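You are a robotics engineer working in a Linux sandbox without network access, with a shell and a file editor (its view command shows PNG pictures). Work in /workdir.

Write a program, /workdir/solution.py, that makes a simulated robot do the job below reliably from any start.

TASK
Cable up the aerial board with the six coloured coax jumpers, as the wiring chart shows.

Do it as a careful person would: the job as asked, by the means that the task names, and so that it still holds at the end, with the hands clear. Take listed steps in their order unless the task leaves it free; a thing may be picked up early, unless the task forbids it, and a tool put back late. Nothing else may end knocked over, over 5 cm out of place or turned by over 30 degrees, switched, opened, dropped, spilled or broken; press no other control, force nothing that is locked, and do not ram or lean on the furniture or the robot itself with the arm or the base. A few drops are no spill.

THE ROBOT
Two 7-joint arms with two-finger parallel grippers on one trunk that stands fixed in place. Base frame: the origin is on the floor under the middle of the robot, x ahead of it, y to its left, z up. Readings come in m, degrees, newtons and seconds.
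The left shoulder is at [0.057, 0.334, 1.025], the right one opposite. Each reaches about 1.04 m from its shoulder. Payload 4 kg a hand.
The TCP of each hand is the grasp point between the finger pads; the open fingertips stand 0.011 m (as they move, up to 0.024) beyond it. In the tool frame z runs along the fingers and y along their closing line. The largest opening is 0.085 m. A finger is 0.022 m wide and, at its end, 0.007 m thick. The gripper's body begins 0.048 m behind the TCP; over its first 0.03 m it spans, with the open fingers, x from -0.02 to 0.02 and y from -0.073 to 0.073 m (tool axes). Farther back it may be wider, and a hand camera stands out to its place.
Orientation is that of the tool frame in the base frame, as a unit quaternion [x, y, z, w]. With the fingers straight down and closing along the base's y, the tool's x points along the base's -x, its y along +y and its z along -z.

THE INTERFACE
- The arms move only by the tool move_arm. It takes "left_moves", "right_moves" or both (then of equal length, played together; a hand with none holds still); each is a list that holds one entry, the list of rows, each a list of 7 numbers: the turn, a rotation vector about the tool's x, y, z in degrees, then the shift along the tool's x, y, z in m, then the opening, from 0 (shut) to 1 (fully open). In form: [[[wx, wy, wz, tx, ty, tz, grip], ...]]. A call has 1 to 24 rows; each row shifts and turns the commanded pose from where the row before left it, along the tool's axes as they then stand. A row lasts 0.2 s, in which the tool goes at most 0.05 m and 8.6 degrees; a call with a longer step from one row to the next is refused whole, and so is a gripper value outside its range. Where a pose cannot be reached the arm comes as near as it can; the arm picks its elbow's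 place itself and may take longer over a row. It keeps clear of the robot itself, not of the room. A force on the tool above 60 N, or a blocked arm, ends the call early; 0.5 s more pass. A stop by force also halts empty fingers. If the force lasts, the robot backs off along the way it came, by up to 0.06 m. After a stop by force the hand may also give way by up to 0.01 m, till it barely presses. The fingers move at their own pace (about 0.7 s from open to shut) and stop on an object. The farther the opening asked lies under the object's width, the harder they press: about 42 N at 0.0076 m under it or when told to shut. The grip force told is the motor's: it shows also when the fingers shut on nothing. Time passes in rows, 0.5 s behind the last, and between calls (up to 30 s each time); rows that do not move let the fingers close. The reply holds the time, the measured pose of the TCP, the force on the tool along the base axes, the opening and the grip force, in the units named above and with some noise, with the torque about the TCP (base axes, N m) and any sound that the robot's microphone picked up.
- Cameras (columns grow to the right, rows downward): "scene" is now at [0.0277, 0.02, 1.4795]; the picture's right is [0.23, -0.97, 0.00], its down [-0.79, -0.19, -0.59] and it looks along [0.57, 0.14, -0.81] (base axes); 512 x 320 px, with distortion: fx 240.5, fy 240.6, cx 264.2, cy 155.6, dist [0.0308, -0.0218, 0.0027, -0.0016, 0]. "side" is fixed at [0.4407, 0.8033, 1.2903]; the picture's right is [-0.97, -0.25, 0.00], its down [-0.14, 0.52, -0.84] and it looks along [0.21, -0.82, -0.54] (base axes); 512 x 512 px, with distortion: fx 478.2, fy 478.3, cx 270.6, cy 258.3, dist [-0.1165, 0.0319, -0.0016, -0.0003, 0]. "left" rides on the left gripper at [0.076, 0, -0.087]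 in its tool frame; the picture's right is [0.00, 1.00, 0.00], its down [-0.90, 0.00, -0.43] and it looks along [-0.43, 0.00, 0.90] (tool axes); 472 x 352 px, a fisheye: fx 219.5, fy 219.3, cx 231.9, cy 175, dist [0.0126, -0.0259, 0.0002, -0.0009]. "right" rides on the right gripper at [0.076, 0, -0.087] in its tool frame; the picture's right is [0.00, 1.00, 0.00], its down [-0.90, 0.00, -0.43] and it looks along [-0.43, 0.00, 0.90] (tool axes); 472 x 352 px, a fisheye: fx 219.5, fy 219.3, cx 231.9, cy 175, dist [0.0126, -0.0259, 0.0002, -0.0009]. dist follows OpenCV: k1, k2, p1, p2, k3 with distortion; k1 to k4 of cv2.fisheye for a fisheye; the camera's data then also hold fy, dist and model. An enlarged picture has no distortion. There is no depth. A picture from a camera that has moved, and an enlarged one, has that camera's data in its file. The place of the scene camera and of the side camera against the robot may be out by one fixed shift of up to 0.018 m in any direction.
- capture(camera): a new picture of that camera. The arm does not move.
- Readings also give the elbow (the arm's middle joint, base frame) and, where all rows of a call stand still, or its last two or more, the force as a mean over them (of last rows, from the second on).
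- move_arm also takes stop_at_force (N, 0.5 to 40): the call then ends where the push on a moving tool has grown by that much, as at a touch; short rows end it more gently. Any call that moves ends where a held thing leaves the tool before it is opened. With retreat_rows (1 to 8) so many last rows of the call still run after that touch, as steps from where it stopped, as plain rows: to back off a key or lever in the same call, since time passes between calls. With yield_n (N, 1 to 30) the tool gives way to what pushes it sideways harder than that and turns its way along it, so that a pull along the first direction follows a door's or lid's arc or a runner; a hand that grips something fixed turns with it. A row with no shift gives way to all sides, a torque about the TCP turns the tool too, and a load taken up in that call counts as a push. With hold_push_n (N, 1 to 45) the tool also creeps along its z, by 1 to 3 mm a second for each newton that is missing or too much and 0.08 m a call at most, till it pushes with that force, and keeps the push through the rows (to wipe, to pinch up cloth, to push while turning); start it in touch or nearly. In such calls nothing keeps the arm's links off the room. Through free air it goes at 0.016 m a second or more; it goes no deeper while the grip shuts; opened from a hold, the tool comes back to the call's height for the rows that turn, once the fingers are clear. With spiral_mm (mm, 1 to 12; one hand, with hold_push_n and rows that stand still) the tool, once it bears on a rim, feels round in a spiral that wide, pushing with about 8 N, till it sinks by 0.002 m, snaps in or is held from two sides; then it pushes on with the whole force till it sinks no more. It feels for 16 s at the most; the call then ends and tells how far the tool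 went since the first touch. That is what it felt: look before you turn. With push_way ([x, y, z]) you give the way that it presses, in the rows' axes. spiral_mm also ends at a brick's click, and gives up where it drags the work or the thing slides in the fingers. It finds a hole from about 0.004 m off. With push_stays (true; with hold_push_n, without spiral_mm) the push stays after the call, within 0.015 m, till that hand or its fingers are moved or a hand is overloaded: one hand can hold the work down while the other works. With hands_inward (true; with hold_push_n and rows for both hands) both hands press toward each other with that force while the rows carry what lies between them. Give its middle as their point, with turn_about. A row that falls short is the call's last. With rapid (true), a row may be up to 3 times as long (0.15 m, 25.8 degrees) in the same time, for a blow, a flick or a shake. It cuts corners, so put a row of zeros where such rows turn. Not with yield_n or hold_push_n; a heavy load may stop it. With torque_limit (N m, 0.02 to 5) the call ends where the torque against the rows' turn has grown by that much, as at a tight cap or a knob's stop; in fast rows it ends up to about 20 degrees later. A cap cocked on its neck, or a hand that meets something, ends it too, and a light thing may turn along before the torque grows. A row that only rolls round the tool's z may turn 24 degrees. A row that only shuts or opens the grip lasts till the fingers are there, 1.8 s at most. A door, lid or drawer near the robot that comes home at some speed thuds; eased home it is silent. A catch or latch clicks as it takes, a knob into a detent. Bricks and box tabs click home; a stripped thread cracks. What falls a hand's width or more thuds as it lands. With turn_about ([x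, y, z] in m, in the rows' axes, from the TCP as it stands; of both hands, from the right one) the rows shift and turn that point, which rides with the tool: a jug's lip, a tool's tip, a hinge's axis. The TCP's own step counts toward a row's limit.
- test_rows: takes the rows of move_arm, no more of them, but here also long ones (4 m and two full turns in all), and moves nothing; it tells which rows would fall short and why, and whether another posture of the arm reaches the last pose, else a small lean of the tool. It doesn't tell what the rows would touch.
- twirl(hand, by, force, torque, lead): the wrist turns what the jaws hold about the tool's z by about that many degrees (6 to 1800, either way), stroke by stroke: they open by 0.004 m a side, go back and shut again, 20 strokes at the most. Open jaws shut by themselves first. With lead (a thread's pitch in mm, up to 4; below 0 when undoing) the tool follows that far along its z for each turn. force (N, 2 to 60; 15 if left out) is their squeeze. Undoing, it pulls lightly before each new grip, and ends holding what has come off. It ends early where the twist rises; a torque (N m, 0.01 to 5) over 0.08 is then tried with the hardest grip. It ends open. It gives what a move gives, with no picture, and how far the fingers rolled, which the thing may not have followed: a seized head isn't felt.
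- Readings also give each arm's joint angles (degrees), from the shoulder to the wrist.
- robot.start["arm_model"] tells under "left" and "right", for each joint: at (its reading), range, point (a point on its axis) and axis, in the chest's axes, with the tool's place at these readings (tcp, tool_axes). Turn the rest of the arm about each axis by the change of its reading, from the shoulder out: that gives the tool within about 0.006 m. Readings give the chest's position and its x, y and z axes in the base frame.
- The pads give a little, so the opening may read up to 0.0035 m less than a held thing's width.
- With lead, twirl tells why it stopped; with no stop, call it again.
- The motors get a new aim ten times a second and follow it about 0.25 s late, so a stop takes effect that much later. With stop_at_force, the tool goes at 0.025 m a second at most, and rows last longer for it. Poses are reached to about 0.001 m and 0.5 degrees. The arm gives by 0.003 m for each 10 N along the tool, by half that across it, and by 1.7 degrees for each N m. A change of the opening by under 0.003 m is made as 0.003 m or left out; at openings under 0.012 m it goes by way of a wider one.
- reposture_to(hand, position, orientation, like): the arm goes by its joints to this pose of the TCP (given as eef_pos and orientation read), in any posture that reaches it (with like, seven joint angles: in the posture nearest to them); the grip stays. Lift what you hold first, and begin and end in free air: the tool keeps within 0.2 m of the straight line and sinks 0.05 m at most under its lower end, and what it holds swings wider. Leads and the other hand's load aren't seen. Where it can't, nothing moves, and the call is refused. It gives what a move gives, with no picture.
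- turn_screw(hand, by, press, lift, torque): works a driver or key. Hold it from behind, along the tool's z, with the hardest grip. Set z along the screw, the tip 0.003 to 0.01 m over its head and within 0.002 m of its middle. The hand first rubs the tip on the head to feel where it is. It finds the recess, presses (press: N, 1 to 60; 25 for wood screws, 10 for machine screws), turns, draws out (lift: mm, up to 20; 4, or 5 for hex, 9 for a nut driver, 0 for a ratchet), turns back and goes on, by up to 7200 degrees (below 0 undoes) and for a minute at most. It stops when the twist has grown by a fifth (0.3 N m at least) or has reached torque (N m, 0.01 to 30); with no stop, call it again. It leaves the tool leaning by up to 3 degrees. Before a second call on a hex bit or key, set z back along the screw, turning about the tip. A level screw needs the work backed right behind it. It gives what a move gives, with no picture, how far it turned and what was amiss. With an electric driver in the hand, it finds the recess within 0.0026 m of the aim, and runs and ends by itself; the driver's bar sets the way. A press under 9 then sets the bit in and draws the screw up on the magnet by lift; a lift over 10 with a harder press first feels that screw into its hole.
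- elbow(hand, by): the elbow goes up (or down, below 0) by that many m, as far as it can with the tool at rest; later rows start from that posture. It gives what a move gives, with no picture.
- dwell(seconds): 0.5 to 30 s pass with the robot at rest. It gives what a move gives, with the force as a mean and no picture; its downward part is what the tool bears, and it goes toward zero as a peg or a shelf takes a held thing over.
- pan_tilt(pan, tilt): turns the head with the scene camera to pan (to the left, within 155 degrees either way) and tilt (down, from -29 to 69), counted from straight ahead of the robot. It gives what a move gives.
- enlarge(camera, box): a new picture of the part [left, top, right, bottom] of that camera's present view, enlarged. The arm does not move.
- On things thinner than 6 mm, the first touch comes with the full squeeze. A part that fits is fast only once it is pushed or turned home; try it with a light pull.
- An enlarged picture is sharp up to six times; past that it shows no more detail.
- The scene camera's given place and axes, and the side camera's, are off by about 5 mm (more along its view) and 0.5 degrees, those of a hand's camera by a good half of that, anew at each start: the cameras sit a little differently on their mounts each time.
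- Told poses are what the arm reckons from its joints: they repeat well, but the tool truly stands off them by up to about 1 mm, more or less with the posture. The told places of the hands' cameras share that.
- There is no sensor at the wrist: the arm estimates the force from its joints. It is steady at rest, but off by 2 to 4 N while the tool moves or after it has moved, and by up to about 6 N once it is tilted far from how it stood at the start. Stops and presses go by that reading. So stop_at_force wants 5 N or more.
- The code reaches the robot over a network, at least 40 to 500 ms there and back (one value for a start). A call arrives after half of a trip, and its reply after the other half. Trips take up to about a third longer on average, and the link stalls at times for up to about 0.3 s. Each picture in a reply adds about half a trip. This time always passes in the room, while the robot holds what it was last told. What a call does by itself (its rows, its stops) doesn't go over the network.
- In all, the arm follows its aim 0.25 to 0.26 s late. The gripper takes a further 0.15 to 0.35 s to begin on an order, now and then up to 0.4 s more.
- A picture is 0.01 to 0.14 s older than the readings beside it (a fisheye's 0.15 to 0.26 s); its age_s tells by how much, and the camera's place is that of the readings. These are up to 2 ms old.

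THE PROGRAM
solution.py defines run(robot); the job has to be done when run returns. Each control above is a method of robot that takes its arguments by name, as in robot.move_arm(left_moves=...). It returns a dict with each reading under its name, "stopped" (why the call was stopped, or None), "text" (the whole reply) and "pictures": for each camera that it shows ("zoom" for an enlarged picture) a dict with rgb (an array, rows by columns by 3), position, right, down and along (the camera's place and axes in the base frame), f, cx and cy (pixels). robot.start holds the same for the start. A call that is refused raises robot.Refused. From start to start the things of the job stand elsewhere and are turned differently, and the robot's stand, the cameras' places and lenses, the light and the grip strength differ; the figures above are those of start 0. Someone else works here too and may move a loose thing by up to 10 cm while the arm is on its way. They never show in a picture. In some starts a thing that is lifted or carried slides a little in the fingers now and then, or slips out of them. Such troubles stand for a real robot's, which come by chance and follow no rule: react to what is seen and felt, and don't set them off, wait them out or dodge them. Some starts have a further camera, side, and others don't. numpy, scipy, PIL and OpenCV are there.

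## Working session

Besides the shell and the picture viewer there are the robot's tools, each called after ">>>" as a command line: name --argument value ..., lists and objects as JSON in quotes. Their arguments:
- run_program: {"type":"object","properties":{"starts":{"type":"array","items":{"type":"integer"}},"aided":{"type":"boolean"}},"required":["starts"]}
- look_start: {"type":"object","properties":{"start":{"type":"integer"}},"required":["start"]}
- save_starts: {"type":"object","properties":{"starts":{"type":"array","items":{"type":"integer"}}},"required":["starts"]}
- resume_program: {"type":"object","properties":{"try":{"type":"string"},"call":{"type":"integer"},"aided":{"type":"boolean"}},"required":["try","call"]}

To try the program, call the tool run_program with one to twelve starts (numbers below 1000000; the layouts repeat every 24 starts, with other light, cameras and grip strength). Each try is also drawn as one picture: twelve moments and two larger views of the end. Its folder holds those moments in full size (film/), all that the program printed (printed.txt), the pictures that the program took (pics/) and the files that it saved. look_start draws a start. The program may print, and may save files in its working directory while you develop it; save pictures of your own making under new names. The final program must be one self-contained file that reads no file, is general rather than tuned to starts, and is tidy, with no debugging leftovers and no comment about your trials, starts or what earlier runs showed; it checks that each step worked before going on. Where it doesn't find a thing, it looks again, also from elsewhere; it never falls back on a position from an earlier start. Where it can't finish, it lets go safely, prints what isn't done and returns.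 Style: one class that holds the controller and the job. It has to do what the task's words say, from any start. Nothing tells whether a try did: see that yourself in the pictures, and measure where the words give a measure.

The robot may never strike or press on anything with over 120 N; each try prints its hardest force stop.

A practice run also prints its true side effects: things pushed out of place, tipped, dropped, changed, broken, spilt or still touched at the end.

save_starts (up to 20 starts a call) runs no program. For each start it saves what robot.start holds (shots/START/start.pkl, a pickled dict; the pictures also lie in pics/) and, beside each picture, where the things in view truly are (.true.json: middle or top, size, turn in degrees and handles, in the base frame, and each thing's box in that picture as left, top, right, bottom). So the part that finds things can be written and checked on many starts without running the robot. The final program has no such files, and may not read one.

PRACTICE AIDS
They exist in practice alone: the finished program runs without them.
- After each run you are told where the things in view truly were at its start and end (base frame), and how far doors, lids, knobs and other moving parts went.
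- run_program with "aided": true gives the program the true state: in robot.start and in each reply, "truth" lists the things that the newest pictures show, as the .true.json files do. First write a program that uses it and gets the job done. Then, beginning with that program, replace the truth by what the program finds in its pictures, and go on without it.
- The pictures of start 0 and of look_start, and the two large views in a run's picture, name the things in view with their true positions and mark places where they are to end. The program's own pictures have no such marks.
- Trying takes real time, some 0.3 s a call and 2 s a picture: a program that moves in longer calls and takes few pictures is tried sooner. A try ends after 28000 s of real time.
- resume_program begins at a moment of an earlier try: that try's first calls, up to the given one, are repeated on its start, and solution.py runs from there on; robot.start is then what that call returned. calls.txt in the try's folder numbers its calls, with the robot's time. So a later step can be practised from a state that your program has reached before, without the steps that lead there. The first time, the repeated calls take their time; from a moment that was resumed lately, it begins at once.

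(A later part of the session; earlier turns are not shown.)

```bash
cd /workdir; cat src/e_job.py | head -330
```

```text
class Cabler:
    """The robot's controller and the job. A step that fails raises RuntimeError."""

    def __init__(self, robot):
        self.robot = robot
        self.now = robot.start
        self.lens = {name: dict(robot.start["pictures"][name], size=robot.start["pictures"][name]["rgb"].shape[1::-1])
                     for name in ("scene", "left", "right")}
        self.errors = {name: np.zeros(13) for name in self.lens}
        self.mount = {}
        for hand in SIDE:
            (position, axes), camera = self.pose(hand), self.as_view(hand, self.lens[hand])
            self.mount[hand] = (axes.T @ (camera.position - position), camera.axes @ axes)
        self.opening = {hand: FULL_GAP for hand in SIDE}
        self.held = {hand: None for hand in SIDE}
        self.board = None
        self.board_top = None
        self.tray = []
        self.seated = set()
        self.popped = False
        self.colour = None
        self.mirages = []
        self.mishaps = []

    # ------------------------------------------------------------ moving

    def joints(self, hand):
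        return np.array(self.now[hand + "_joint angles"])

    def pose(self, hand):
        axes = Rotation.from_quat(self.now[hand + "_orientation"]).as_matrix()
        return true_pose(hand, self.joints(hand), self.errors[hand][6:], self.now[hand + "_eef_pos"], axes)

    def act(self, control, **arguments):
        """Calls a control that gives readings."""
        self.now = getattr(self.robot, control)(**arguments)
        self.popped |= self.heard("pop")
        if self.now["stopped"] and "stop_at_force" not in arguments:
            raise RuntimeError(f"{control} was stopped: {self.now['stopped']}")

    def heard(self, sound):
        return sound in str(self.now.get("heard"))

    def shift(self, goals, speed=0.16, rest=0, **options):
        """Shifts the aim of each hand by what lies between its pose and its goal, on an eased straight line."""
        legs = {}
        for hand, (position, axes) in goals.items():
            here, frame = self.pose(hand)
            legs[hand] = (frame.T @ (position - here), Rotation.from_matrix(frame.T @ axes).as_rotvec())
        count = int(1 + max(max(np.linalg.norm(way) / (0.2 * speed), np.degrees(np.linalg.norm(spin)) / 5.5)
                            for way, spin in legs.values()))
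        t = np.linspace(0, 1, count + 1)
        done = 3 * t ** 2 - 2 * t ** 3
        rows = {}
        for hand, (way, spin) in legs.items():
            part = np.diff(done)[:, None]
            steps = np.hstack([np.degrees(spin) * part, Rotation.from_rotvec(-spin * done[:-1, None]).apply(way) * part])
            rows[hand + "_moves"] = [[*row, self.opening[hand] / FULL_GAP] for row in steps.tolist() + [[0] * 6] * rest]
        for first in range(0, count + rest, 24):
            self.act("move_arm", **{name: [r[first:first + 24]] for name, r in rows.items()}, **options)
            if self.now["stopped"]:
                break

    def miss(self, goals):
        """How far the hands stand from their goals; a turn counts with a lever of 5 cm."""
        return max(np.linalg.norm(self.pose(hand)[0] - position)
                   + 0.05 * Rotation.from_matrix(self.pose(hand)[1].T @ axes).magnitude()
                   for hand, (position, axes) in goals.items())

    def move(self, goals, within=0.004, speed=0.16, rest=0):
        """Moves hands through free air to {hand: (position, axes)}."""
        for _ in range(3):
            self.shift(goals, speed, rest)
            if self.miss(goals) < within:
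                return
        if self.miss(goals) > max(2 * within, 0.006):
            raise RuntimeError("a hand fell short of its goal")

    def within_reach(self, hand, pose):
        """Whether an arm gets to a pose without a great change of its posture."""
        return any(np.abs(joints - self.joints(hand)).max() < 110 for _, joints in postures(hand, *pose))

    def reposture(self, hand, pose, joints):
        """Goes by the joints to a pose; False if the arm finds no way."""
        try:
            self.act("reposture_to", hand=hand, position=pose[0].tolist(), like=joints.tolist(),
                     orientation=Rotation.from_matrix(pose[1]).as_quat().tolist())
        except self.robot.Refused:
            return False
        return True

    def travel(self, hand, pose):
        """Takes a hand to a pose high above the table, in a comfortable posture; with a jumper, in stages."""
        choices = [joints for _, joints in postures(hand, *pose)]
        if not choices:
            raise RuntimeError(f"the {hand} arm cannot reach its goal")
        if not self.held[hand] and any(self.reposture(hand, pose, joints) for joints in choices[:6]):
            return
        present = self.joints(hand)
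        for joints in np.linspace(present, choices[0], 2 + int(np.abs(choices[0] - present).max() / 75))[1:]:
            if not self.reposture(hand, tool_pose(hand, joints), joints):
                self.move({hand: tool_pose(hand, joints)}, 0.02, speed=0.1)

    def grip(self, hand, opening):
        """Opens or shuts the fingers and gives the gap that they reach."""
        self.opening[hand] = opening
        self.act("move_arm", **{hand + "_moves": [[[0] * 6 + [opening / FULL_GAP]] * 3]})
        return self.now[hand + "_finger_gap"]

    def park(self, hand):
        """Takes a hand up and out to its side, clear of the board and of the scene camera's view."""
        position, axes = self.pose(hand)
        if position[2] < ALOFT_Z - 0.02:
            self.move({hand: aloft(hand, position, axes, ALOFT_Z)}, 0.02)
        place = np.array([0.47, 0.42 * SIDE[hand], 1.12])
        if np.linalg.norm(position - place) > 0.02:
            choices = [turn(UP, -SIDE[hand] * heading) @ leaning(-90 * SIDE[hand], 0) for heading in (0, 90, 180)]
            roll = self.joints(hand)[6]
            axes = min(choices, key=lambda a: abs(postures(hand, place, a)[0][1][6] - roll))
            self.travel(hand, (place, axes))

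    def park_both(self):
        for hand in sorted(SIDE, key=lambda hand: -self.pose(hand)[0][2]):
            self.park(hand)

    def dislike(self, positions, axes, reach):
        """A cost for tool poses that are like those in which a step has failed."""
        return sum(10 * np.exp(-(Rotation.from_matrix(frame.T @ axes).magnitude() / 0.35) ** 2
                               - ((positions - place) ** 2).sum(1) / reach ** 2) for place, frame in self.mishaps)

    # ------------------------------------------------------------ looking

    def as_view(self, camera, picture):
        return Record(camera=camera, joints=self.joints(camera) if camera in SIDE else None, rgb=picture["rgb"],
                      position=np.array(picture["position"]), f=picture["f"],
                      axes=np.array([picture[k] for k in ("right", "down", "along")]),
                      centre=np.array([picture["cx"], picture["cy"]]))

    def raw_look(self, camera, point, width):
        """An enlarged picture of so many metres round a point, with the camera's place as it is told."""
        lens = self.lens[camera]
        if camera == "scene":
            eye, frame = lens["position"], self.as_view(camera, lens).axes
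        else:
            position, axes = self.pose(camera)
            eye, frame = position + axes @ self.mount[camera][0], self.mount[camera][1] @ axes.T
        ray = frame @ (point - eye)
        off = np.arctan2(np.hypot(*ray[:2]), ray[2])
        pixel = lens["f"] * unit(ray[:2]) * (np.tan(off) if camera == "scene" else off) + [lens["cx"], lens["cy"]]
        size = np.array(lens["size"])
        half = lens["f"] * width / 2 / (ray[2] if camera == "scene" else np.linalg.norm(ray))
        half = np.minimum(half * (size / size[0] if camera == "scene" else 1), size / 2)
        pixel = np.clip(pixel, half, size - half)
        reply = self.robot.enlarge(camera=camera, box=[int(round(v)) for v in (*(pixel - half), *(pixel + half))])
        return self.as_view(camera, reply["pictures"]["zoom"])

    def look(self, camera, point, width):
        return corrected(self.raw_look(camera, point, width), self.errors[camera])

    def hover(self, hand, point, axes, distance):
        """Takes a hand to where its camera looks at a point from a distance; False if that is out of reach."""
        offset, frame = self.mount[hand]
        position = point - axes @ (distance * frame[2] + offset)
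        if not postures(hand, position, axes):
            return False
        self.travel(hand, (position, axes))
        self.act("dwell", seconds=0.5)
        return True

    def look_past_fingers(self, hand, point, width):
        return without_fingers(self.look(hand, point, width), *self.pose(hand), self.now[hand + "_finger_gap"])

    def table_tiles(self):
        """The middles of six scene pictures that cover the table within the arms' reach."""
        y = 0.03 if self.board is None else self.board[1] + 0.02
        return [np.array([x, y + dy, TABLE_Z]) for x in (0.57, 0.82) for dy in (0.31, 0.0, -0.31)]

    # ------------------------------------------------------------ the board

    def survey(self, pan):
        """Finds the board and the tray, and sets the cameras and the arms right by the board's sockets."""
        self.errors = {name: np.zeros(13) for name in self.lens}
        self.park_both()
        self.act("pan_tilt", pan=pan, tilt=47)
        self.lens["scene"].update(self.robot.capture(camera="scene")["pictures"]["scene"])
        tiles = [self.raw_look("scene", tile, 0.42) for tile in self.table_tiles()]
        guess = np.array([0.65, 0.03, TABLE_Z + SOCKET_HEIGHT, 0])
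        self.board, fit = match_board(tiles, guess, (0.17, 0.22), np.arange(-30, 30.5))
        if fit < 3.5:
            raise RuntimeError("the aerial board was not found")
        middle, close = socket_places(self.board).mean(0), []
        for hand, side in SIDE.items():
            for axes in (leaning(0, 30), leaning(-60 * side, 30) @ HALF_TURN, leaning(-35 * side, 8),
                         leaning(-90 * side, 12), leaning(-75 * side, 38)):
                if self.hover(hand, middle, axes, 0.27):
                    close.append(self.raw_look(hand, middle, 0.33))
            self.park(hand)
        guesses = [match_board([view], self.board, (0.04, 0.04), np.arange(-2, 2.5))[0] for view in close]
        self.adjust(tiles + close, [self.board] * len(tiles) + guesses, 0.005)
        self.adjust(tiles + close, [self.board] * len(tiles + close), 0.002)
        view = self.look("scene", middle, 0.46)
        if len(spot_mouths(view, socket_places(self.board), 0.003)) < 8:
            raise RuntimeError("the aerial board has moved")
        self.board_top = top_view(view, self.board)
        self.tray = self.tray_boxes([corrected(view, self.errors["scene"]) for view in tiles])

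    def adjust(self, views, guesses, reach):
        """Fits the board's pose and the errors of cameras and arms to the socket mouths in all views."""
        seen = []
        for view, guess in zip(views, guesses):
            mouths = spot_mouths(corrected(view, self.errors[view.camera]), socket_places(guess), reach)
            if mouths:
                seen.append((view, list(mouths), np.array(list(mouths.values()))))

        def unpack(x):
            return x[:4], dict(zip(self.errors, x[4:].reshape(-1, 13)))

        def misfits(board, errors):
            return [(project(corrected(view, errors[view.camera]), socket_places(board)[index]) - pixels)
                    * pixel_size(view, socket_places(board).mean(0)) / MM for view, index, pixels in seen]

        def residuals(x):
            board, errors = unpack(x)
            priors = [error * np.repeat([25, 60], [6, 7]) for error in errors.values()]
            return np.concatenate([m.ravel() for m in misfits(board, errors)] + priors)

        start = np.concatenate([self.board, *self.errors.values()])
        board, errors = unpack(least_squares(residuals, start, loss="soft_l1", f_scale=0.4,
                                             x_scale=[MM] * 3 + [0.3] + [MM] * 39).x)
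        for camera in errors:
            good = [(np.hypot(*m.T) < 1).sum() for m, s in zip(misfits(board, errors), seen) if s[0].camera == camera]
            if sum(good) < (8 if camera == "scene" else 16):
                raise RuntimeError(f"the {camera} camera saw too few sockets")
        self.board, self.errors = board, errors

    def follow_board(self, cameras):
        """Looks whether the board still lies where it did, and notes its new place if not."""
        places = socket_places(self.board)
        likeness, board = max((match_top(self.look(camera, places.mean(0), 0.6), self.board_top, self.board)
                               for camera in cameras), key=lambda match: match[0])
        if likeness > 0.33 and np.linalg.norm(socket_places(board) - places, axis=1).max() > 0.005:
            self.board = board

    def socket(self, name):
        return socket_places(self.board)[list(SOCKETS).index(name)]

    def table_z(self):
        return self.board[2] - SOCKET_HEIGHT

    def fixtures(self):
        """Boxes round the base plate, the two rows of modules and the tray."""
        spans = [((-67, 137), (-188, 161), -30), ((-53, 14), (-172, 157), -8), ((60, 135), (-181, 154), -8)]
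        return [box(self.board[:3] + turn(UP, self.board[3]) @ [np.mean(x), np.mean(y), top - 50] * MM, self.board[3],
                    np.array([np.ptp(x) / 2, np.ptp(y) / 2, 50]) * MM) for x, y, top in spans] + self.tray

    def over_board(self, point):
        return clearance(np.append(point[:2], self.table_z())[None], self.fixtures()[:1]) < 0.01

    def tray_boxes(self, views):
        """The blue tray: the ground on which both its foot and its rim lie within its outline."""
        step, rim, inside = 2 * MM, 0.047, []
        for height in (0, rim):
            grid = plane_grid(np.array([0.75, 0.1, self.table_z() + height]), level(0), level(90), (0.35, 0.6), step)
            blue = np.any([(sample(colour_maps(v.rgb, "blue")[0], project(v, grid)) > 0.3)
                           & in_picture(v, project(v, grid)) for v in views], 0).astype(np.uint8)
            blobs, _ = cv2.findContours(cv2.dilate(blue, np.ones((2, 2))), cv2.RETR_EXTERNAL, cv2.CHAIN_APPROX_SIMPLE)
            if not blobs:
                return []
            inside.append(cv2.fillConvexPoly(0 * blue, cv2.convexHull(max(blobs, key=cv2.contourArea)), 1))
        ground = grid[(inside[0] & inside[1]) > 0]
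        if len(ground) * step ** 2 < 0.012:
            return []
        middle, size, heading = cv2.minAreaRect(ground[:, :2].astype(np.float32))
        return [box([*middle, self.table_z()], heading, [size[0] / 2, size[1] / 2, rim])]

    def cable_boxes(self):
        """The room that the jumpers on the board take up."""
        ends = [(self.socket(back), self.socket(front)) for back, front, _ in WIRING.values() if back in self.seated]
        return [box((a + b) / 2, heading_of(a - b), [np.linalg.norm(a - b) / 2 + 0.01, 0.012, 0.12]) for a, b in ends]

    # ------------------------------------------------------------ picking a jumper up

    def lying_plugs(self, view, middle, half, count, least, expected=()):
        """Plugs of the present colour that lie on the table round a point, or where they are expected."""
        middle = np.append(middle[:2], self.table_z() + BODY_R * MM)
        guesses = plug_candidates(view, self.colour, middle, level(0), level(90), half,
                                  level(np.arange(0.0, 360, 10)), count)
        plugs = [fit_plug([view], self.colour, guess, 2 * MM * level(np.array([0, 90])), 0.1 * UP, blurs=(0.8, 0.4))
                 for guess in [*expected, *(guess for guess in guesses if guess.score > least - 0.05)]]
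        return [plug for plug in plugs if plug.score > least]

    def table_views(self, near):
        """Each tile of the table with a view of it, from the scene camera or, near, from a hand's."""
        if not near:
            return [(tile, self.look("scene", tile, 0.42)) for tile in self.table_tiles()]
        views = []
        for hand, side in SIDE.items():
            for tile in sorted(self.table_tiles(), key=lambda tile: -side * tile[1])[:4]:
                if self.hover(hand, tile, leaning(heading_of(tile - shoulder(hand)), 10), 0.42):
                    views.append((tile, self.look_past_fingers(hand, tile, 0.42)))
            self.park(hand)
        return views

    def search_table(self):
        """Both plugs of the present jumper, without those that a close look has not borne out."""
        for near in (False, True):
            plugs = [plug for tile, view in self.table_views(near)
                     for plug in self.lying_plugs(view, tile, (0.17, 0.2), 5, LEAST_FIT[self.colour])
                     if clearance(plug.middle[None], self.fixtures()) > 0
                     and all(np.linalg.norm(plug.middle - mirage) > 0.015 for mirage in self.mirages)]
            if plugs:
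                return distinct(plugs)[:2]
        self.mirages = []
        raise RuntimeError("the jumper was not found")

    def plan_grasp(self, plugs, others, hands, like=None):
        """The best way for one of the hands to take one of the lying plugs."""
        best = None
        for plug in plugs:
            positions, axes, openings, widths, awkward = lying_grasps(plug)
            outline = gripper_points(0) + openings[:, None, None] * (gripper_points(1) - gripper_points(0))
            points = positions[:, None] + outline @ axes.transpose(0, 2, 1)
            way = points[:, None] - np.array([0, 0.025, 0.05])[:, None, None] * axes[:, None, None, :, 2]
            loose = [b for p in others if np.linalg.norm(p.middle - plug.middle) > 0.012 for b in plug_boxes(p)]
            room = np.minimum(clearance(way, self.fixtures()).min(1), points[:, 18:, 2].min(1) - self.table_z())
            awkward = (awkward + self.dislike(positions, axes, 0.03) + np.maximum(0.010 - room, 0) / 0.002
                       + np.maximum(0.006 - clearance(way, self.cable_boxes()).min(1), 0) / 0.002
                       + np.maximum(0.003 - clearance(points, loose), 0) / 0.0004)
```

```bash
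cd /workdir; cat src/e_job.py | tail -n +331
```

```text
            if like is not None:
                awkward = awkward + np.degrees(Rotation.from_matrix(like.T @ axes).magnitude()) / 10
            for hand in hands:
                reach = np.maximum(*(stretch(hand, positions - d * axes[:, :, 2], axes) for d in (0, 0.05)))
                costs = (awkward + np.maximum(reach - 0.70, 0) / 0.015 + 2 * (hand == "right" and self.order_matters())
                         + np.where((room > 0.002) & (reach < 0.729), 0, np.inf))
                for k in np.argsort(costs)[:80]:
                    cost = costs[k] + min([c for c, _ in postures(hand, positions[k], axes[k])], default=np.inf)
                    if cost < (best.cost if best else np.inf):
                        best = Record(cost=cost, hand=hand, plug=plug, pose=(positions[k], axes[k]),
                                      opening=openings[k], width=widths[k])
        if best is None:
            raise RuntimeError("no hand can get at the jumper")
        return best

    def pick_up(self):
        """Takes the present jumper off the table by one plug."""
        self.park_both()
        self.follow_board(["scene"])
        plugs = self.search_table()
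        grasp = self.plan_grasp(plugs, plugs, SIDE)
        hand = grasp.hand
        self.grip(hand, NARROW_GAP)
        self.travel(hand, aloft(hand, *backed(grasp.pose, 0.05), ALOFT_Z))
        for _ in range(3):
            self.move({hand: backed(grasp.pose, 0.05)}, rest=2)
            expected = grasp.plug
            near = self.lying_plugs(self.look(hand, expected.middle, 0.13), expected.middle, 0.035, 4, 0.24, [expected])
            if not near:
                self.mirages.append(expected.middle)
                raise RuntimeError("the plug no longer lies where it was seen")
            plug = max(near, key=lambda p: p.score + 0.05 * p.axis @ expected.axis
                       - 5 * np.linalg.norm(p.middle - expected.middle))
            grasp = self.plan_grasp([plug], distinct(near + plugs), [hand], grasp.pose[1])
            if self.miss({hand: backed(grasp.pose, 0.05)}) < 0.015:
                break
        self.grip(hand, grasp.opening)
        self.move({hand: backed(grasp.pose, 0.018)}, 0.0015)
        self.shift({hand: (grasp.pose[0] - 0.002 * UP, grasp.pose[1])}, stop_at_force=20)
        if self.miss({hand: grasp.pose}) > 0.005:
            raise RuntimeError("the fingers met something on their way to the plug")
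        self.take(hand, grasp.plug, grasp.width)
        self.move({hand: backed(self.pose(hand), 0.04)}, speed=0.08)
        self.move({hand: aloft(hand, *self.pose(hand), CARRY_Z)}, 0.01, speed=0.11)

    def take(self, hand, plug, width=PLUG_WIDTH):
        """Shuts the fingers on a plug or its cable, and notes where the plug lies from them."""
        position, axes = self.pose(hand)
        opening = self.opening[hand]
        if abs(self.grip(hand, 0.0) - width) > 0.003:
            self.grip(hand, opening)
            raise RuntimeError("the fingers did not shut on the jumper")
        flat = np.array([1.0, 0.0, 1.0])
        self.held[hand] = Record(middle=flat * (axes.T @ (plug.middle - position)),
                                 axis=unit(flat * (axes.T @ plug.axis)), firm=False)

    # ------------------------------------------------------------ from hand to hand

    def heading(self, hand):
        """Where a hand's fingers lean when it plugs: from the side at the back row, from the front otherwise."""
        return self.board[3] - (80 * SIDE[hand] if hand == WIRING[self.colour][2] else 0)

    def held_plug(self, hand):
        position, axes = self.pose(hand)
        return Record(middle=position + axes @ self.held[hand].middle, axis=axes @ self.held[hand].axis)

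    def tip_down(self, hand, lean):
        """The axes of a hand that leans along its heading, rolled so that its plug points down rather than up."""
        heading = np.clip(self.heading(hand), -80, 80)
        return leaning(heading, lean) @ (HALF_TURN if self.held[hand].axis[0] < 0 else np.eye(3))

    def hanging_pose(self, hand):
        """The pose in which a hand lets its jumper's other plug hang at the station."""
        held = self.held[hand]
        axes = self.tip_down(hand, 35 if held.axis[0] > 0 else 45)
        drop = np.interp((axes @ held.axis)[2], [-1, -0.7, 0], [0.175, 0.2, 0.235])
        return pose_for(STATION + drop * UP - 0.07 * level(self.heading(hand)), axes, held.middle)

    def hanging_plug(self, hand, expected, half):
        """The plug that hangs round a point, or None. The holder's camera helps if it is on the underside."""
        cameras = [hand, OTHER[hand]] if self.held[OTHER[hand]].axis[0] > 0 else [hand]
        views = [self.look_past_fingers(camera, expected, 2 * half + 0.06) for camera in cameras]
        plug = find_hanging(views, self.colour, expected, half)
        return plug if plug.score > 0.34 else None

    def plan_take(self, hand, plug, holder):
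        """The best way to take a hanging plug, clear of its cable and of the other hand at the pose holder."""
        positions, axes, awkward = hanging_grasps(plug, self.heading(hand))
        points = positions[:, None] + gripper_points(WIDE_GAP) @ axes.transpose(0, 2, 1)
        way = points[:, None] - np.array([0, 0.025, 0.05])[:, None, None] * axes[:, None, None, :, 2]
        room = clearance(way, gripper_boxes(*holder)).min(1)
        top = np.append(0.7 * plug.middle[:2] + 0.3 * holder[0][:2], holder[0][2] + 0.02)
        cable = np.linspace(plug.middle - 0.06 * plug.axis, top, 10)
        slack = clearance((cable - positions[:, None]) @ axes, gripper_boxes(np.zeros(3), np.eye(3))[1:])
        reach = stretch(hand, positions, axes)
        change = np.degrees(Rotation.from_matrix(self.pose(hand)[1].T @ axes).magnitude())
        costs = (awkward + change / 10 + self.dislike(positions, axes, 0.08) + (np.maximum(0.02 - slack, 0) / 0.005) ** 2
                 + (np.maximum(0.03 - room, 0) + np.maximum(reach - 0.70, 0)) / 0.003
                 + np.where((room > 0.012) & (reach < 0.72), 0, np.inf))
        for k in np.argsort(costs)[:60]:
            if self.within_reach(hand, (positions[k], axes[k])):
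                return Record(cost=costs[k], pose=(positions[k], axes[k]))
        return Record(cost=np.inf)

    def present(self, hand, plug):
        """Brings both hands nearer to the trunk, if a hand can then get at a slanting plug from a better side."""
        way = -0.13 * level(0)
        goals = {name: (self.pose(name)[0] + way, self.pose(name)[1]) for name in SIDE}
        nearer = Record(middle=plug.middle + way, axis=plug.axis)
        if (all(self.within_reach(name, goal) for name, goal in goals.items())
                and self.plan_take(hand, nearer, goals[OTHER[hand]]).cost + 1
                < self.plan_take(hand, plug, self.pose(OTHER[hand])).cost):
            self.move(goals, 0.006, speed=0.08)
            return nearer
        return plug

    def take_hanging(self, hand):
        """Takes the plug that hangs from the other hand, in the grip for plugging."""
        holder = OTHER[hand]
        pose = self.hanging_pose(holder)
        if self.miss({holder: pose}) > 0.02:
            self.park(hand)
            self.travel(holder, pose)
        upright, ahead = leaning(self.heading(hand), 45), level(self.heading(hand))
        self.grip(hand, WIDE_GAP)
        self.travel(hand, pose_for(STATION - 0.13 * ahead + 0.05 * UP, upright))
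        for aside, up, half in ((0, 0.05, 0.06), (0.05, 0.08, 0.085), (-0.05, 0.02, 0.085), (0, -0.01, 0.085)):
            self.move({hand: pose_for(STATION - 0.12 * ahead + aside * upright[:, 1] + up * UP, upright)}, rest=2)
            plug = self.hanging_plug(hand, STATION, half)
            if plug:
                break
        else:
            raise RuntimeError("the hanging plug was not found")
        plug = self.present(hand, plug)
        for _ in range(4):
            take = self.plan_take(hand, plug, self.pose(holder))
            if np.isinf(take.cost):
                raise RuntimeError("the plug hangs too close to the other hand")
            self.move({hand: backed(take.pose, 0.05)}, 0.006, speed=0.12, rest=2)
            before, plug = plug, self.hanging_plug(hand, plug.middle, 0.035)
            if plug is None:
                raise RuntimeError("the hanging plug was lost from sight")
            if np.linalg.norm(plug.middle - before.middle) < 0.006 and angle(plug.axis, before.axis) < 10:
                break
        axes, hung = self.pose(hand)[1], plug.middle
        for _ in range(3):
            self.move({hand: pose_for(plug.middle, axes)}, 0.002, speed=0.05, rest=2)
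            before, plug = plug, follow_plug(self.look(hand, plug.middle, 0.09), self.colour, plug)
            if plug.score < 0.3:
                plug = self.hanging_plug(hand, before.middle, 0.035) or before
            if np.linalg.norm(plug.middle - hung) > 0.012:
                raise RuntimeError("the hanging plug gave way before the hand")
            if np.linalg.norm(plug.middle - before.middle) < 0.003:
                break
        self.take(hand, plug)
        self.check_grip(hand)
        if hand == "right" and self.order_matters():
            self.held[holder].firm = False

    def order_matters(self):
        """Whether the left hand should take its plug last. The cable's arch then leans away from the free sockets."""
        return self.colour != list(WIRING)[-1]

    def check_grip(self, hand):
        """Measures how the plug lies in a hand, and whether that grip will do for plugging."""
        position, axes = self.pose(hand)
        plug = self.held_plug(hand)
        plug = fit_held(self.look(hand, plug.middle, 0.07), self.colour, plug, axes)
        middle, axis = axes.T @ (plug.middle - position), axes.T @ plug.axis
        corner = np.array([0.011, 0, PAD_END]) - middle
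        slack = 14.5 if self.held[hand].firm else 13
        firm = (plug.score > 0.17 and angle(axis, GRIP_AXIS) < slack and min(corner[0], corner[2]) > -0.001
                and 0.002 < corner @ axis < 0.011 and np.linalg.norm(np.cross(corner, axis)) < 0.007)
        self.held[hand] = Record(middle=middle, axis=axis, firm=bool(firm))

    def hand_over(self, giver):
        """Lowers the giver's plug ahead of the other hand's, tip down, and leaves it hanging from that hand."""
        keeper = OTHER[giver]
        top, ahead = self.hanging_pose(keeper), level(self.heading(keeper))
        kept = top[0] + top[1] @ self.held[keeper].middle
        axes = self.tip_down(giver, np.clip(angle(self.held[giver].axis, UP), 35, 60))
        way = [(0.07, kept + 0.12 * unit(ahead - level(self.heading(giver))) - 0.09 * UP),
               (0.0, kept + 0.1 * ahead - 0.11 * UP), (0.0, STATION + 0.1 * (UP + axes @ self.held[giver].axis))]
        below = self.held_plug(giver).middle[2] < self.held_plug(keeper).middle[2] - 0.1
        for lower, place in way[2 * below:]:
            self.move({keeper: (top[0] - lower * UP, top[1]), giver: pose_for(place, axes, self.held[giver].middle)},
                      0.01, speed=0.1)
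        self.held[giver] = None
        self.grip(giver, WIDE_GAP)
        self.move({giver: pose_for(STATION - 0.15 * level(self.heading(giver)) + 0.02 * UP, axes)}, 0.01)

    # ------------------------------------------------------------ plugging

    def over(self, hand, mouth, height):
        """The pose that holds a hand's plug upright, so high above where it is seated."""
        axes = aligned(leaning(self.heading(hand), 45), self.held[hand].axis, -UP)
        return pose_for(mouth + (SEATED + height) * UP, axes, self.held[hand].middle)

    def waiting_place(self):
        """Where the front plug waits while the back one is worked on: a little short of its own socket."""
        back, front = (self.socket(name) for name in WIRING[self.colour][:2])
        return back + 0.12 * unit(front - back - 0.04 * level(self.board[3]))

    def carry_to_board(self):
        """Brings both plugs level with each other, and then down over their sockets."""
        back, _, back_hand = WIRING[self.colour]
        places = {back_hand: self.socket(back), OTHER[back_hand]: self.waiting_place()}
        if abs(np.subtract(*(self.held_plug(hand).middle[2] for hand in SIDE))) > 0.07:
            middle = np.mean(list(places.values()), 0)
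            self.move({hand: self.over(hand, STATION + place - middle, 0.04) for hand, place in places.items()},
                      0.01, speed=0.1)
        for heights in ((0.18, 0.2), (0.06, 0.1)):
            self.move({hand: self.over(hand, place, height) for (hand, place), height in zip(places.items(), heights)},
                      0.006, speed=0.11, rest=2)

    def find_mouth(self, hand, name):
        """Takes a hand's plug over a socket and gives the place of its mouth, as the hand's camera shows it."""
        for hidden in (False, True):
            mouth = self.socket(name)
            self.move({hand: self.over(hand, mouth, 0.06)}, speed=0.1, rest=2)
            view = self.look(hand, mouth, 0.07)
            for pixel in spot_mouths(view, [mouth], 0.007).values():
                ray = np.append((pixel - view.centre) / view.f, 1) @ view.axes
                return view.position + ray * (mouth[2] - view.position[2]) / ray[2]
            if not hidden:
                self.raise_hands()
                self.follow_board(["scene", *SIDE])
                if all(self.held.values()):
                    self.carry_to_board()
        return mouth

    def plug_in(self, hand, name):
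        """Seats the held plug in a socket and lets go."""
        mouth = self.find_mouth(hand, name)
        if not any(self.insert(hand, mouth) for _ in range(2)):
            self.held[hand].firm = False
            raise RuntimeError(f"the plug did not click into {name}")
        self.seated.add(name)
        self.held[hand] = None
        self.grip(hand, NARROW_GAP)
        self.withdraw(hand)

    def insert(self, hand, mouth):
        """Measures the grip and presses at one spot after another, till the plug enters. True if it is then fast."""
        self.move({hand: self.over(hand, mouth, 0.025)}, speed=0.08, rest=2)
        self.check_grip(hand)
        if not self.held[hand].firm:
            raise RuntimeError("the plug has shifted in the fingers")
        ahead = level(self.heading(hand))
        for forth, aside in ((0, 0), (-1.8, 0), (1.8, 0), (-3.6, 0), (3.6, 0), (0, 1.6), (0, -1.6)):
            spot = mouth + MM * (forth * ahead + aside * np.cross(UP, ahead))
            self.move({hand: self.over(hand, spot, 0.013)}, 0.0007, speed=0.05)
            entered, fast = self.press(hand, mouth)
            if entered:
                return fast
        return False

    def press(self, hand, mouth):
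        """Presses in stages, harder only while the plug sinks, and tries it with a light pull once it clicks.

        The arm is a spring: the push grows with how far its aim lies below the hand, and it would
        drive the hand away from the shoulder. So the aim also gives way sideways.
        Tells whether the plug has entered the socket, and whether it is fast.
        """
        start = aim = self.pose(hand)[0]
        free = np.array(self.now[hand + "_force"])
        inward, give = level(heading_of(shoulder(hand) - start)), np.zeros(3)
        for count, (stage, highest) in enumerate(PRESS_STAGES):
            way = give - stage * UP + (count > 0) * 0.18 * stage * inward
            self.nudge(hand, way)
            aim = aim + way
            height = self.held_plug(hand).middle[2] - mouth[2] - SEATED
            if self.heard("snap"):
                way = self.pose(hand)[0] + 0.0025 * UP - aim
                self.nudge(hand, way)
                aim = aim + way
                if not self.heard("pop"):
                    return True, True
                self.popped = False
                break
            if height > highest:
                break
            give = np.clip(0.5 * MM * (self.now[hand + "_force"] - free) * [1, 1, 0], -0.002, 0.002)
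        self.nudge(hand, start - aim)
        return count > 1, False

    def nudge(self, hand, way):
        position, axes = self.pose(hand)
        self.shift({hand: (position + way, axes)}, speed=0.02)

    def withdraw(self, hand):
        """Draws an empty hand back along its fingers and then level, and lifts it over a cable that holds it back."""
        position, axes = backed(self.pose(hand), 0.06)
        if stretch(hand, position, axes) < 0.72:
            self.shift({hand: (position, axes)}, stop_at_force=GENTLE + 3)
        ahead = level(heading_of(axes[:, 2]))
        goals = [self.pose(hand)[0] - back * ahead for back in (0.11, 0.07, 0.03)]
        goals = [goal for goal in goals if 0.29 < stretch(hand, goal, axes) < 0.72]
        for _ in range(4 if goals and axes[2, 2] > -0.92 else 0):
            self.shift({hand: (np.append(goals[0][:2], self.pose(hand)[0][2]), axes)}, stop_at_force=GENTLE)
            if not self.now["stopped"]:
                break
            self.shift({hand: (self.pose(hand)[0] + 0.02 * ahead + 0.035 * UP, axes)}, stop_at_force=GENTLE)

    def unplug(self, hand, name):
        """Draws the present jumper's seated plug again, so that its other plug can be taken anew."""
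        other = OTHER[hand]
        if self.held[other]:
            self.move({other: pose_for(self.waiting_place() + 0.11 * UP, self.pose(other)[1], self.held[other].middle)})
        else:
            self.park(other)
        plug = Record(middle=self.socket(name) + SEATED * UP, axis=-UP)
        pose = pose_for(plug.middle, leaning(self.heading(hand), 45))
        outside = backed((pose[0] - 0.11 * level(self.heading(hand)), pose[1]), 0.06)
        self.grip(hand, NARROW_GAP)
        if self.miss({hand: outside}) > 0.03:
            self.park(hand)
            self.travel(hand, aloft(hand, *outside, ALOFT_Z))
            self.move({hand: outside}, 0.01)
        self.move({hand: backed(pose, 0.06)}, speed=0.1)
        self.move({hand: pose}, 0.002, speed=0.04)
        self.take(hand, plug)
        self.seated.discard(name)
        self.nudge(hand, 0.05 * UP)
        self.popped = False
        self.check_grip(hand)
        self.raise_hands()

    def inspect(self):
        """Looks which socket has lost its plug: with the scene camera and, if that shows none, from both sides."""
        self.park_both()
        self.follow_board(["scene"])
        middle = socket_places(self.board).mean(0)
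        for camera in ("scene", *SIDE):
            if camera in SIDE and not self.hover(camera, middle, leaning(-50 * SIDE[camera], 25), 0.4):
                continue
            view = self.look(camera, middle, 0.42)
            lost = {name for colour, ends in WIRING.items() for name in self.seated.intersection(ends)
                    if shows_empty(view, colour, self.socket(name))}
            self.seated -= lost
            self.park_both()
            if lost:
                break
        self.popped = False

    # ------------------------------------------------------------ the job

    def feel_grips(self):
        """Notes which plugs have slid in the fingers or out of them, and opens the hands that are empty."""
        for hand in SIDE:
            gap = self.now[hand + "_finger_gap"]
            if self.held[hand] and gap < 0.0015:
                self.held[hand] = None
                self.grip(hand, NARROW_GAP)
            elif self.held[hand] and gap < PLUG_WIDTH - 0.003:
                self.held[hand].firm = False

    def raise_hands(self):
        """Takes the hands straight up from the work, as far as the jumper allows."""
        holders = [hand for hand in SIDE if self.held[hand]]
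        for hand in SIDE:
            if hand not in holders:
                if self.over_board(self.pose(hand)[0]) or np.linalg.norm(self.pose(hand)[0] - STATION) < 0.2:
                    self.withdraw(hand)
                self.shift({hand: aloft(hand, *self.pose(hand), ALOFT_Z)})
        if holders:
            tethered = WIRING[self.colour][0] in self.seated
            height = self.board[2] + 0.09 if tethered else ALOFT_Z if len(holders) == 2 else CARRY_Z
            rise = height - min(self.pose(hand)[0][2] for hand in holders)
            if rise > 0.01:
                self.shift({hand: aloft(hand, *self.pose(hand), self.pose(hand)[0][2] + rise) for hand in holders}, 0.1)

    def recover(self):
        """After a failed step: notes where it failed and what the hands still hold, and takes them up."""
        self.mishaps += [self.pose(hand) for hand in SIDE if not self.held[hand]]
        self.act("dwell", seconds=0.5)
        self.feel_grips()
        self.raise_hands()

    def next_step(self):
        """Does what the present jumper needs next, as it lies, hangs or is held."""
        back, front, back_hand = WIRING[self.colour]
        self.feel_grips()
        holders = [hand for hand in SIDE if self.held[hand]]
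        loose = [hand for hand in holders if not self.held[hand].firm]
        if front in self.seated:
            self.unplug(OTHER[back_hand], front)
        elif back in self.seated:
            if holders and not loose:
                self.plug_in(OTHER[back_hand], front)
            else:
                self.unplug(back_hand, back)
        elif not holders:
            self.pick_up()
        elif len(holders) == 1:
            self.take_hanging(OTHER[holders[0]])
        elif loose:
            self.hand_over(min(loose, key=lambda hand: self.held_plug(hand).middle[2]))
        else:
            self.carry_to_board()
            self.plug_in(back_hand, back)

    def lay_down(self, hand):
        """Lowers a hanging jumper onto the table, beside the board."""
        self.park(OTHER[hand])
        spot = socket_places(self.board).mean(0) + 0.245 * level(self.board[3] + 90 * SIDE[hand])
        high, low = np.append(spot[:2] + [0.06, 0], CARRY_Z), np.append(spot[:2], self.table_z() + 0.07)
        axes = leaning(heading_of(spot - shoulder(hand)), 35) @ (HALF_TURN if self.held[hand].axis[0] < 0 else np.eye(3))
        self.travel(hand, (high, axes))
        self.move({hand: (low, axes)}, 0.01, speed=0.1)

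    def let_go(self):
        """Leaves a held jumper hanging from its seated plug, or else on the table."""
        self.feel_grips()
        if all(self.held.values()):
            self.hand_over(min(SIDE, key=lambda hand: self.held_plug(hand).middle[2]))
        for hand in SIDE:
            if self.held[hand] and self.seated.isdisjoint(WIRING[self.colour]):
                self.lay_down(hand)
            self.held[hand] = None
            self.grip(hand, NARROW_GAP)
        self.raise_hands()

    def attempt(self, step, *arguments):
        """Runs a step and tells whether it worked."""
        try:
            step(*arguments)
        except (RuntimeError, self.robot.Refused) as trouble:
            print(f"{self.colour + ' jumper' if self.colour else 'Looking round'}: {trouble}")
            return False
        return True

    def connected(self, colour):
        return self.seated.issuperset(WIRING[colour][:2])

    def connect(self, colour):
        """Works on a jumper till both its plugs are seated, or gives it up."""
        self.colour, self.mirages, self.mishaps = colour, [], []
        failures = 0
        for _ in range(24):
            failures = 0 if self.attempt(self.next_step) else failures + 1
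            if failures:
                self.attempt(self.recover)
            if failures % 3 == 2 and not all(self.held.values()) and self.seated.isdisjoint(WIRING[colour]):
                self.attempt(self.let_go)
            if self.connected(colour) and self.popped:
                self.attempt(self.inspect)
            if self.connected(colour):
                return
        self.attempt(self.let_go)

    def run(self):
        if any(self.attempt(self.survey, pan) for pan in (0, 8, -8)):
            for colour in 2 * list(WIRING):
                if not self.connected(colour):
                    self.connect(colour)
        self.attempt(self.park_both)
        for colour, (back, front, _) in WIRING.items():
            if not self.connected(colour):
                print(f"Not done: the {colour} jumper from {back} to {front}.")


def run(robot):
    Cabler(robot).run()
```

```bash
cd /workdir; cat src/d_arm.py
```

```text
# ---------------------------------------------------------------- arms

def shoulder(hand):
    return np.array([0.06, 0.335 * SIDE[hand], 1.025])


def stretch(hand, position, axes):
    """The distance from shoulder to wrist for tool poses."""
    return np.linalg.norm(position - HAND * axes[..., 2] - shoulder(hand), axis=-1)


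def joint_senses(hand):
    return np.array([-SIDE[hand], 1, SIDE[hand], 1, SIDE[hand], 1, SIDE[hand]])


def tool_pose(hand, joints):
    q = joints * joint_senses(hand)
    upper = Rotation.from_euler("ZYZ", q[:3], degrees=True).as_matrix()
    fore = upper @ turn([0, 1, 0], q[3])
    axes = fore @ Rotation.from_euler("ZYZ", q[4:], degrees=True).as_matrix() @ HALF_TURN
    return shoulder(hand) + UPPER_ARM * upper[:, 2] + FOREARM * fore[:, 2] + HAND * axes[:, 2], axes


def true_pose(hand, joints, joint_errors, position, axes):
    """Where something that rides on a tool truly is, if the arm's joint readings are out by so much (rad)."""
    told, true = tool_pose(hand, joints), tool_pose(hand, joints + np.degrees(joint_errors))
    spin = true[1] @ told[1].T
    return true[0] + spin @ (position - told[0]), spin @ axes


def postures(hand, position, axes):
    """(discomfort, joint angles) of the arm's postures for a tool pose, the most comfortable first."""
    span = position - HAND * axes[:, 2] - shoulder(hand)
    reach = np.linalg.norm(span)
    if not 0.28 < reach < 0.731:
        return []
    out = span / reach
    along = (UPPER_ARM ** 2 - FOREARM ** 2 + reach ** 2) / (2 * reach)
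    sideways = unit(np.cross(UP, out))
    swivel = np.radians(np.arange(-21.0, 61, 4))
    bend = np.cos(swivel)[:, None] * np.cross(out, sideways) + SIDE[hand] * np.sin(swivel)[:, None] * sideways
    elbow = along * out + np.sqrt(UPPER_ARM ** 2 - along ** 2) * bend
    hinge = unit(np.cross(elbow, span - elbow))
    upper, fore = (np.stack([np.cross(hinge, z), hinge, z], -1) for z in (unit(elbow), unit(span - elbow)))
    first = Rotation.from_matrix(upper).as_euler("ZYZ", degrees=True)
    first = np.where(np.abs(first[:, :1]) > 100, first * [1, -1, 1] + [180, 0, 180], first)
    last = Rotation.from_matrix(fore.transpose(0, 2, 1) @ (axes * [-1, -1, 1])).as_euler("ZYZ", degrees=True)
    joints = np.column_stack([first, np.full(len(swivel), angle(elbow[0], span - elbow[0])), last])
    joints = (joints * joint_senses(hand) + 180) % 360 - 180
    room = ([175, 126, 175, 145, 175, 117, 175] - np.abs(joints)).min(1)
    cost = (((swivel - 0.15) / 0.7) ** 2 + (np.maximum(35 - joints[:, 5], 0) / 20) ** 2
            + (np.maximum(35 - room, 0) / 20) ** 2 + (joints[:, 6] / 250) ** 2)
    return [(float(cost[k]), joints[k]) for k in np.argsort(cost) if room[k] > 8]


def gripper_points(gap):
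    """Points on the outside of the gripper, its fittings and the wrist, in the tool frame."""
    h = gap / 2 / MM
    rings = [(11, h, 24), (11, h + 7, 24), (11, h + 9, 12), (13, h + 17, 3), (14, h + 26, -13), (19, h + 42, -28),
             (20, 70, -50), (30, 70, -78), (38, 38, -110), (40, 40, -160), (42, 42, -220)]
    points = [(i * x, j * y, z) for x, y, z in rings for i in (-1, 0, 1) for j in (-1, 1)]
    points += [(i * x, 0, z) for x, _, z in rings[6:] for i in (-1, 1)]
    points += itertools.product((62, 80, 98), (-17, 17), (-82, -122))
    points += itertools.product([-57], (-16, 16), (-76, -120))
    points += itertools.product((62, 92), (-46, 0, 46), (-148, -172))
    return np.array(points) * MM


def without_fingers(view, position, axes, gap):
    """A hand camera's view with its own fingers painted over in a colour that no jumper has."""
    rgb, points = view.rgb.copy(), gripper_points(gap)[:36]
    for side in (1, -1):
        finger = np.vstack([points[side * points[:, 1] > 0], [[x, side * gap / 2, -0.015] for x in (-0.011, 0.011)]])
        outline = cv2.convexHull(project(view, position + finger @ axes.T).astype(np.int32))
        cv2.fillConvexPoly(rgb, outline, (110, 20, 110))
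    return Record(**{**vars(view), "rgb": rgb})


def box(middle, heading, half):
    return Record(middle=np.asarray(middle, float), axes=turn(UP, heading), half=np.asarray(half, float))


def gripper_boxes(position, axes):
    """Boxes round a shut gripper, its fittings and the wrist."""
    parts = [(0, 0, 14, 32, 26), (0, -55, 30, 70, 30), (0, -150, 42, 42, 75),
             (80, -102, 18, 17, 20), (-45, -98, 12, 16, 22), (77, -160, 15, 46, 12)]
    return [Record(middle=position + axes @ [x, 0, z] * MM, axes=axes, half=np.array(half) * MM) for x, z, *half in parts]


def clearance(points, boxes):
    """The least distance from sets of points (..., k, 3) to boxes; below zero inside one."""
    least = np.full(points.shape[:-2], np.inf)
    for b in boxes:
        d = np.abs((points - b.middle) @ b.axes) - b.half
        least = np.minimum(least, (np.linalg.norm(np.maximum(d, 0), axis=-1) + np.minimum(d.max(-1), 0)).min(-1))
    return least


def aloft(hand, position, axes, height):
    """The pose straight above another one, leaning outward as far as the arm's reach asks."""
    position = np.append(position[:2], max(height, position[2]))
    hinge = np.cross(position - shoulder(hand), UP)
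    for lean in range(0, 70, 3):
        leaned = turn(hinge, lean) @ axes
        if stretch(hand, position, leaned) < 0.70:
            break
    return position, leaned


def pose_for(middle, axes, grip=GRIP_MIDDLE):
    """The tool pose that puts a point of the tool frame at a place."""
    return middle - axes @ grip, axes


def backed(pose, distance):
    return pose[0] - distance * pose[1][:, 2], pose[1]


def aligned(axes, inner, outer):
    """The least turn of the tool that points a direction of its frame along one of the base frame."""
    return turn(np.cross(axes @ inner, outer), angle(axes @ inner, outer)) @ axes


def hanging_grasps(plug, heading):
    """Ways to take a hanging plug in the grip for plugging: tool positions, tool axes, and how awkward each is."""
    yaw, bank, lean = (a.reshape(-1, 1) for a in np.meshgrid(
        np.arange(-60, 61, 20), np.arange(-30, 31, 10), np.arange(24, 76, 3)))
    turns = np.hstack([heading + yaw, bank, -lean])
    axes = Rotation.from_euler("ZXY", turns, degrees=True).as_matrix() @ leaning(0, 0)
    x, y, z = np.degrees(plug.axis @ axes).T
    awkward = (((np.degrees(np.arctan2(x, z)) - 45) / 4) ** 2 + (y / 12) ** 2
               + (yaw[:, 0] / 20) ** 2 + (bank[:, 0] / 20) ** 2 + ((lean[:, 0] - 45) / np.where(lean[:, 0] < 45, 4, 25)) ** 2)
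    return plug.middle - axes @ GRIP_MIDDLE, axes, awkward


def lying_grasps(plug):
    """Ways to pinch a lying plug: tool positions, tool axes, openings, widths held, and how awkward each way is.

    The hand may lean along the plug, roll round it and stand askew to it. The lowest corner of the
    shut fingers comes level with the plug's underside, and the pads bear on the middle of its body
    or, as a last resort, on the cable just behind it. It is best to have the camera on the side of the tip.
    """
    lean, roll, skew, flip, tail = (a.reshape(-1, 1) for a in np.meshgrid(
        *(np.radians(np.linspace(-most, most, count)) for most, count in ((45, 11), (15, 7), (24, 7))), [1, -1], [0, 1]))
    along = Rotation.from_rotvec(skew * UP).apply(plug.axis)
    flat = unit(np.cross(UP, along))
    closing = flat * np.cos(roll) + np.cross(along, flat) * np.sin(roll)
    down = np.cross(closing, along)
    z = along * np.sin(lean) + down * np.cos(lean)
    axes = np.stack([flip * np.cross(closing, z), flip * closing, z], -1)
    radius, slope, sense = BODY_R * MM, np.tan(np.abs(lean)) + 1e-6, np.where(lean < 0, -1, 1)
    bearing = np.minimum(radius / slope, 0.022 / np.cos(lean) - radius * slope) - radius * slope
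    corner = (plug.middle - np.where(tail, 0.033, 0.002) * plug.axis
              + down * (radius - 0.014 * np.abs(np.sin(roll))) - along * sense * bearing / 2)
    position = corner + 0.011 * sense * np.cross(z, closing) - PAD_END * z
    width = np.where(tail, CABLE_WIDTH, PLUG_WIDTH)
    opening = width + 0.022 * np.abs(np.tan(skew)) + 0.008
    awkward = (np.degrees(roll) / 7) ** 2 + (np.degrees(skew) / 14) ** 2 + ((np.degrees(lean) - 12) / 35) ** 2
    return position, axes, opening[:, 0], width[:, 0], (awkward * (1 + 2 * tail) + 9 * tail + flip + 1)[:, 0]


def plug_boxes(plug):
    """Boxes round a lying plug's pin, its body and the start of its cable."""
    return [box(plug.middle + s * MM * plug.axis, heading_of(plug.axis), np.array([length, radius, 0.75 * radius]) * MM)
            for s, length, radius in ((17, 5, PIN_R), (0, COLLAR_END, BODY_R), (-30, 17, SLEEVE_END_R + 0.5))]
```

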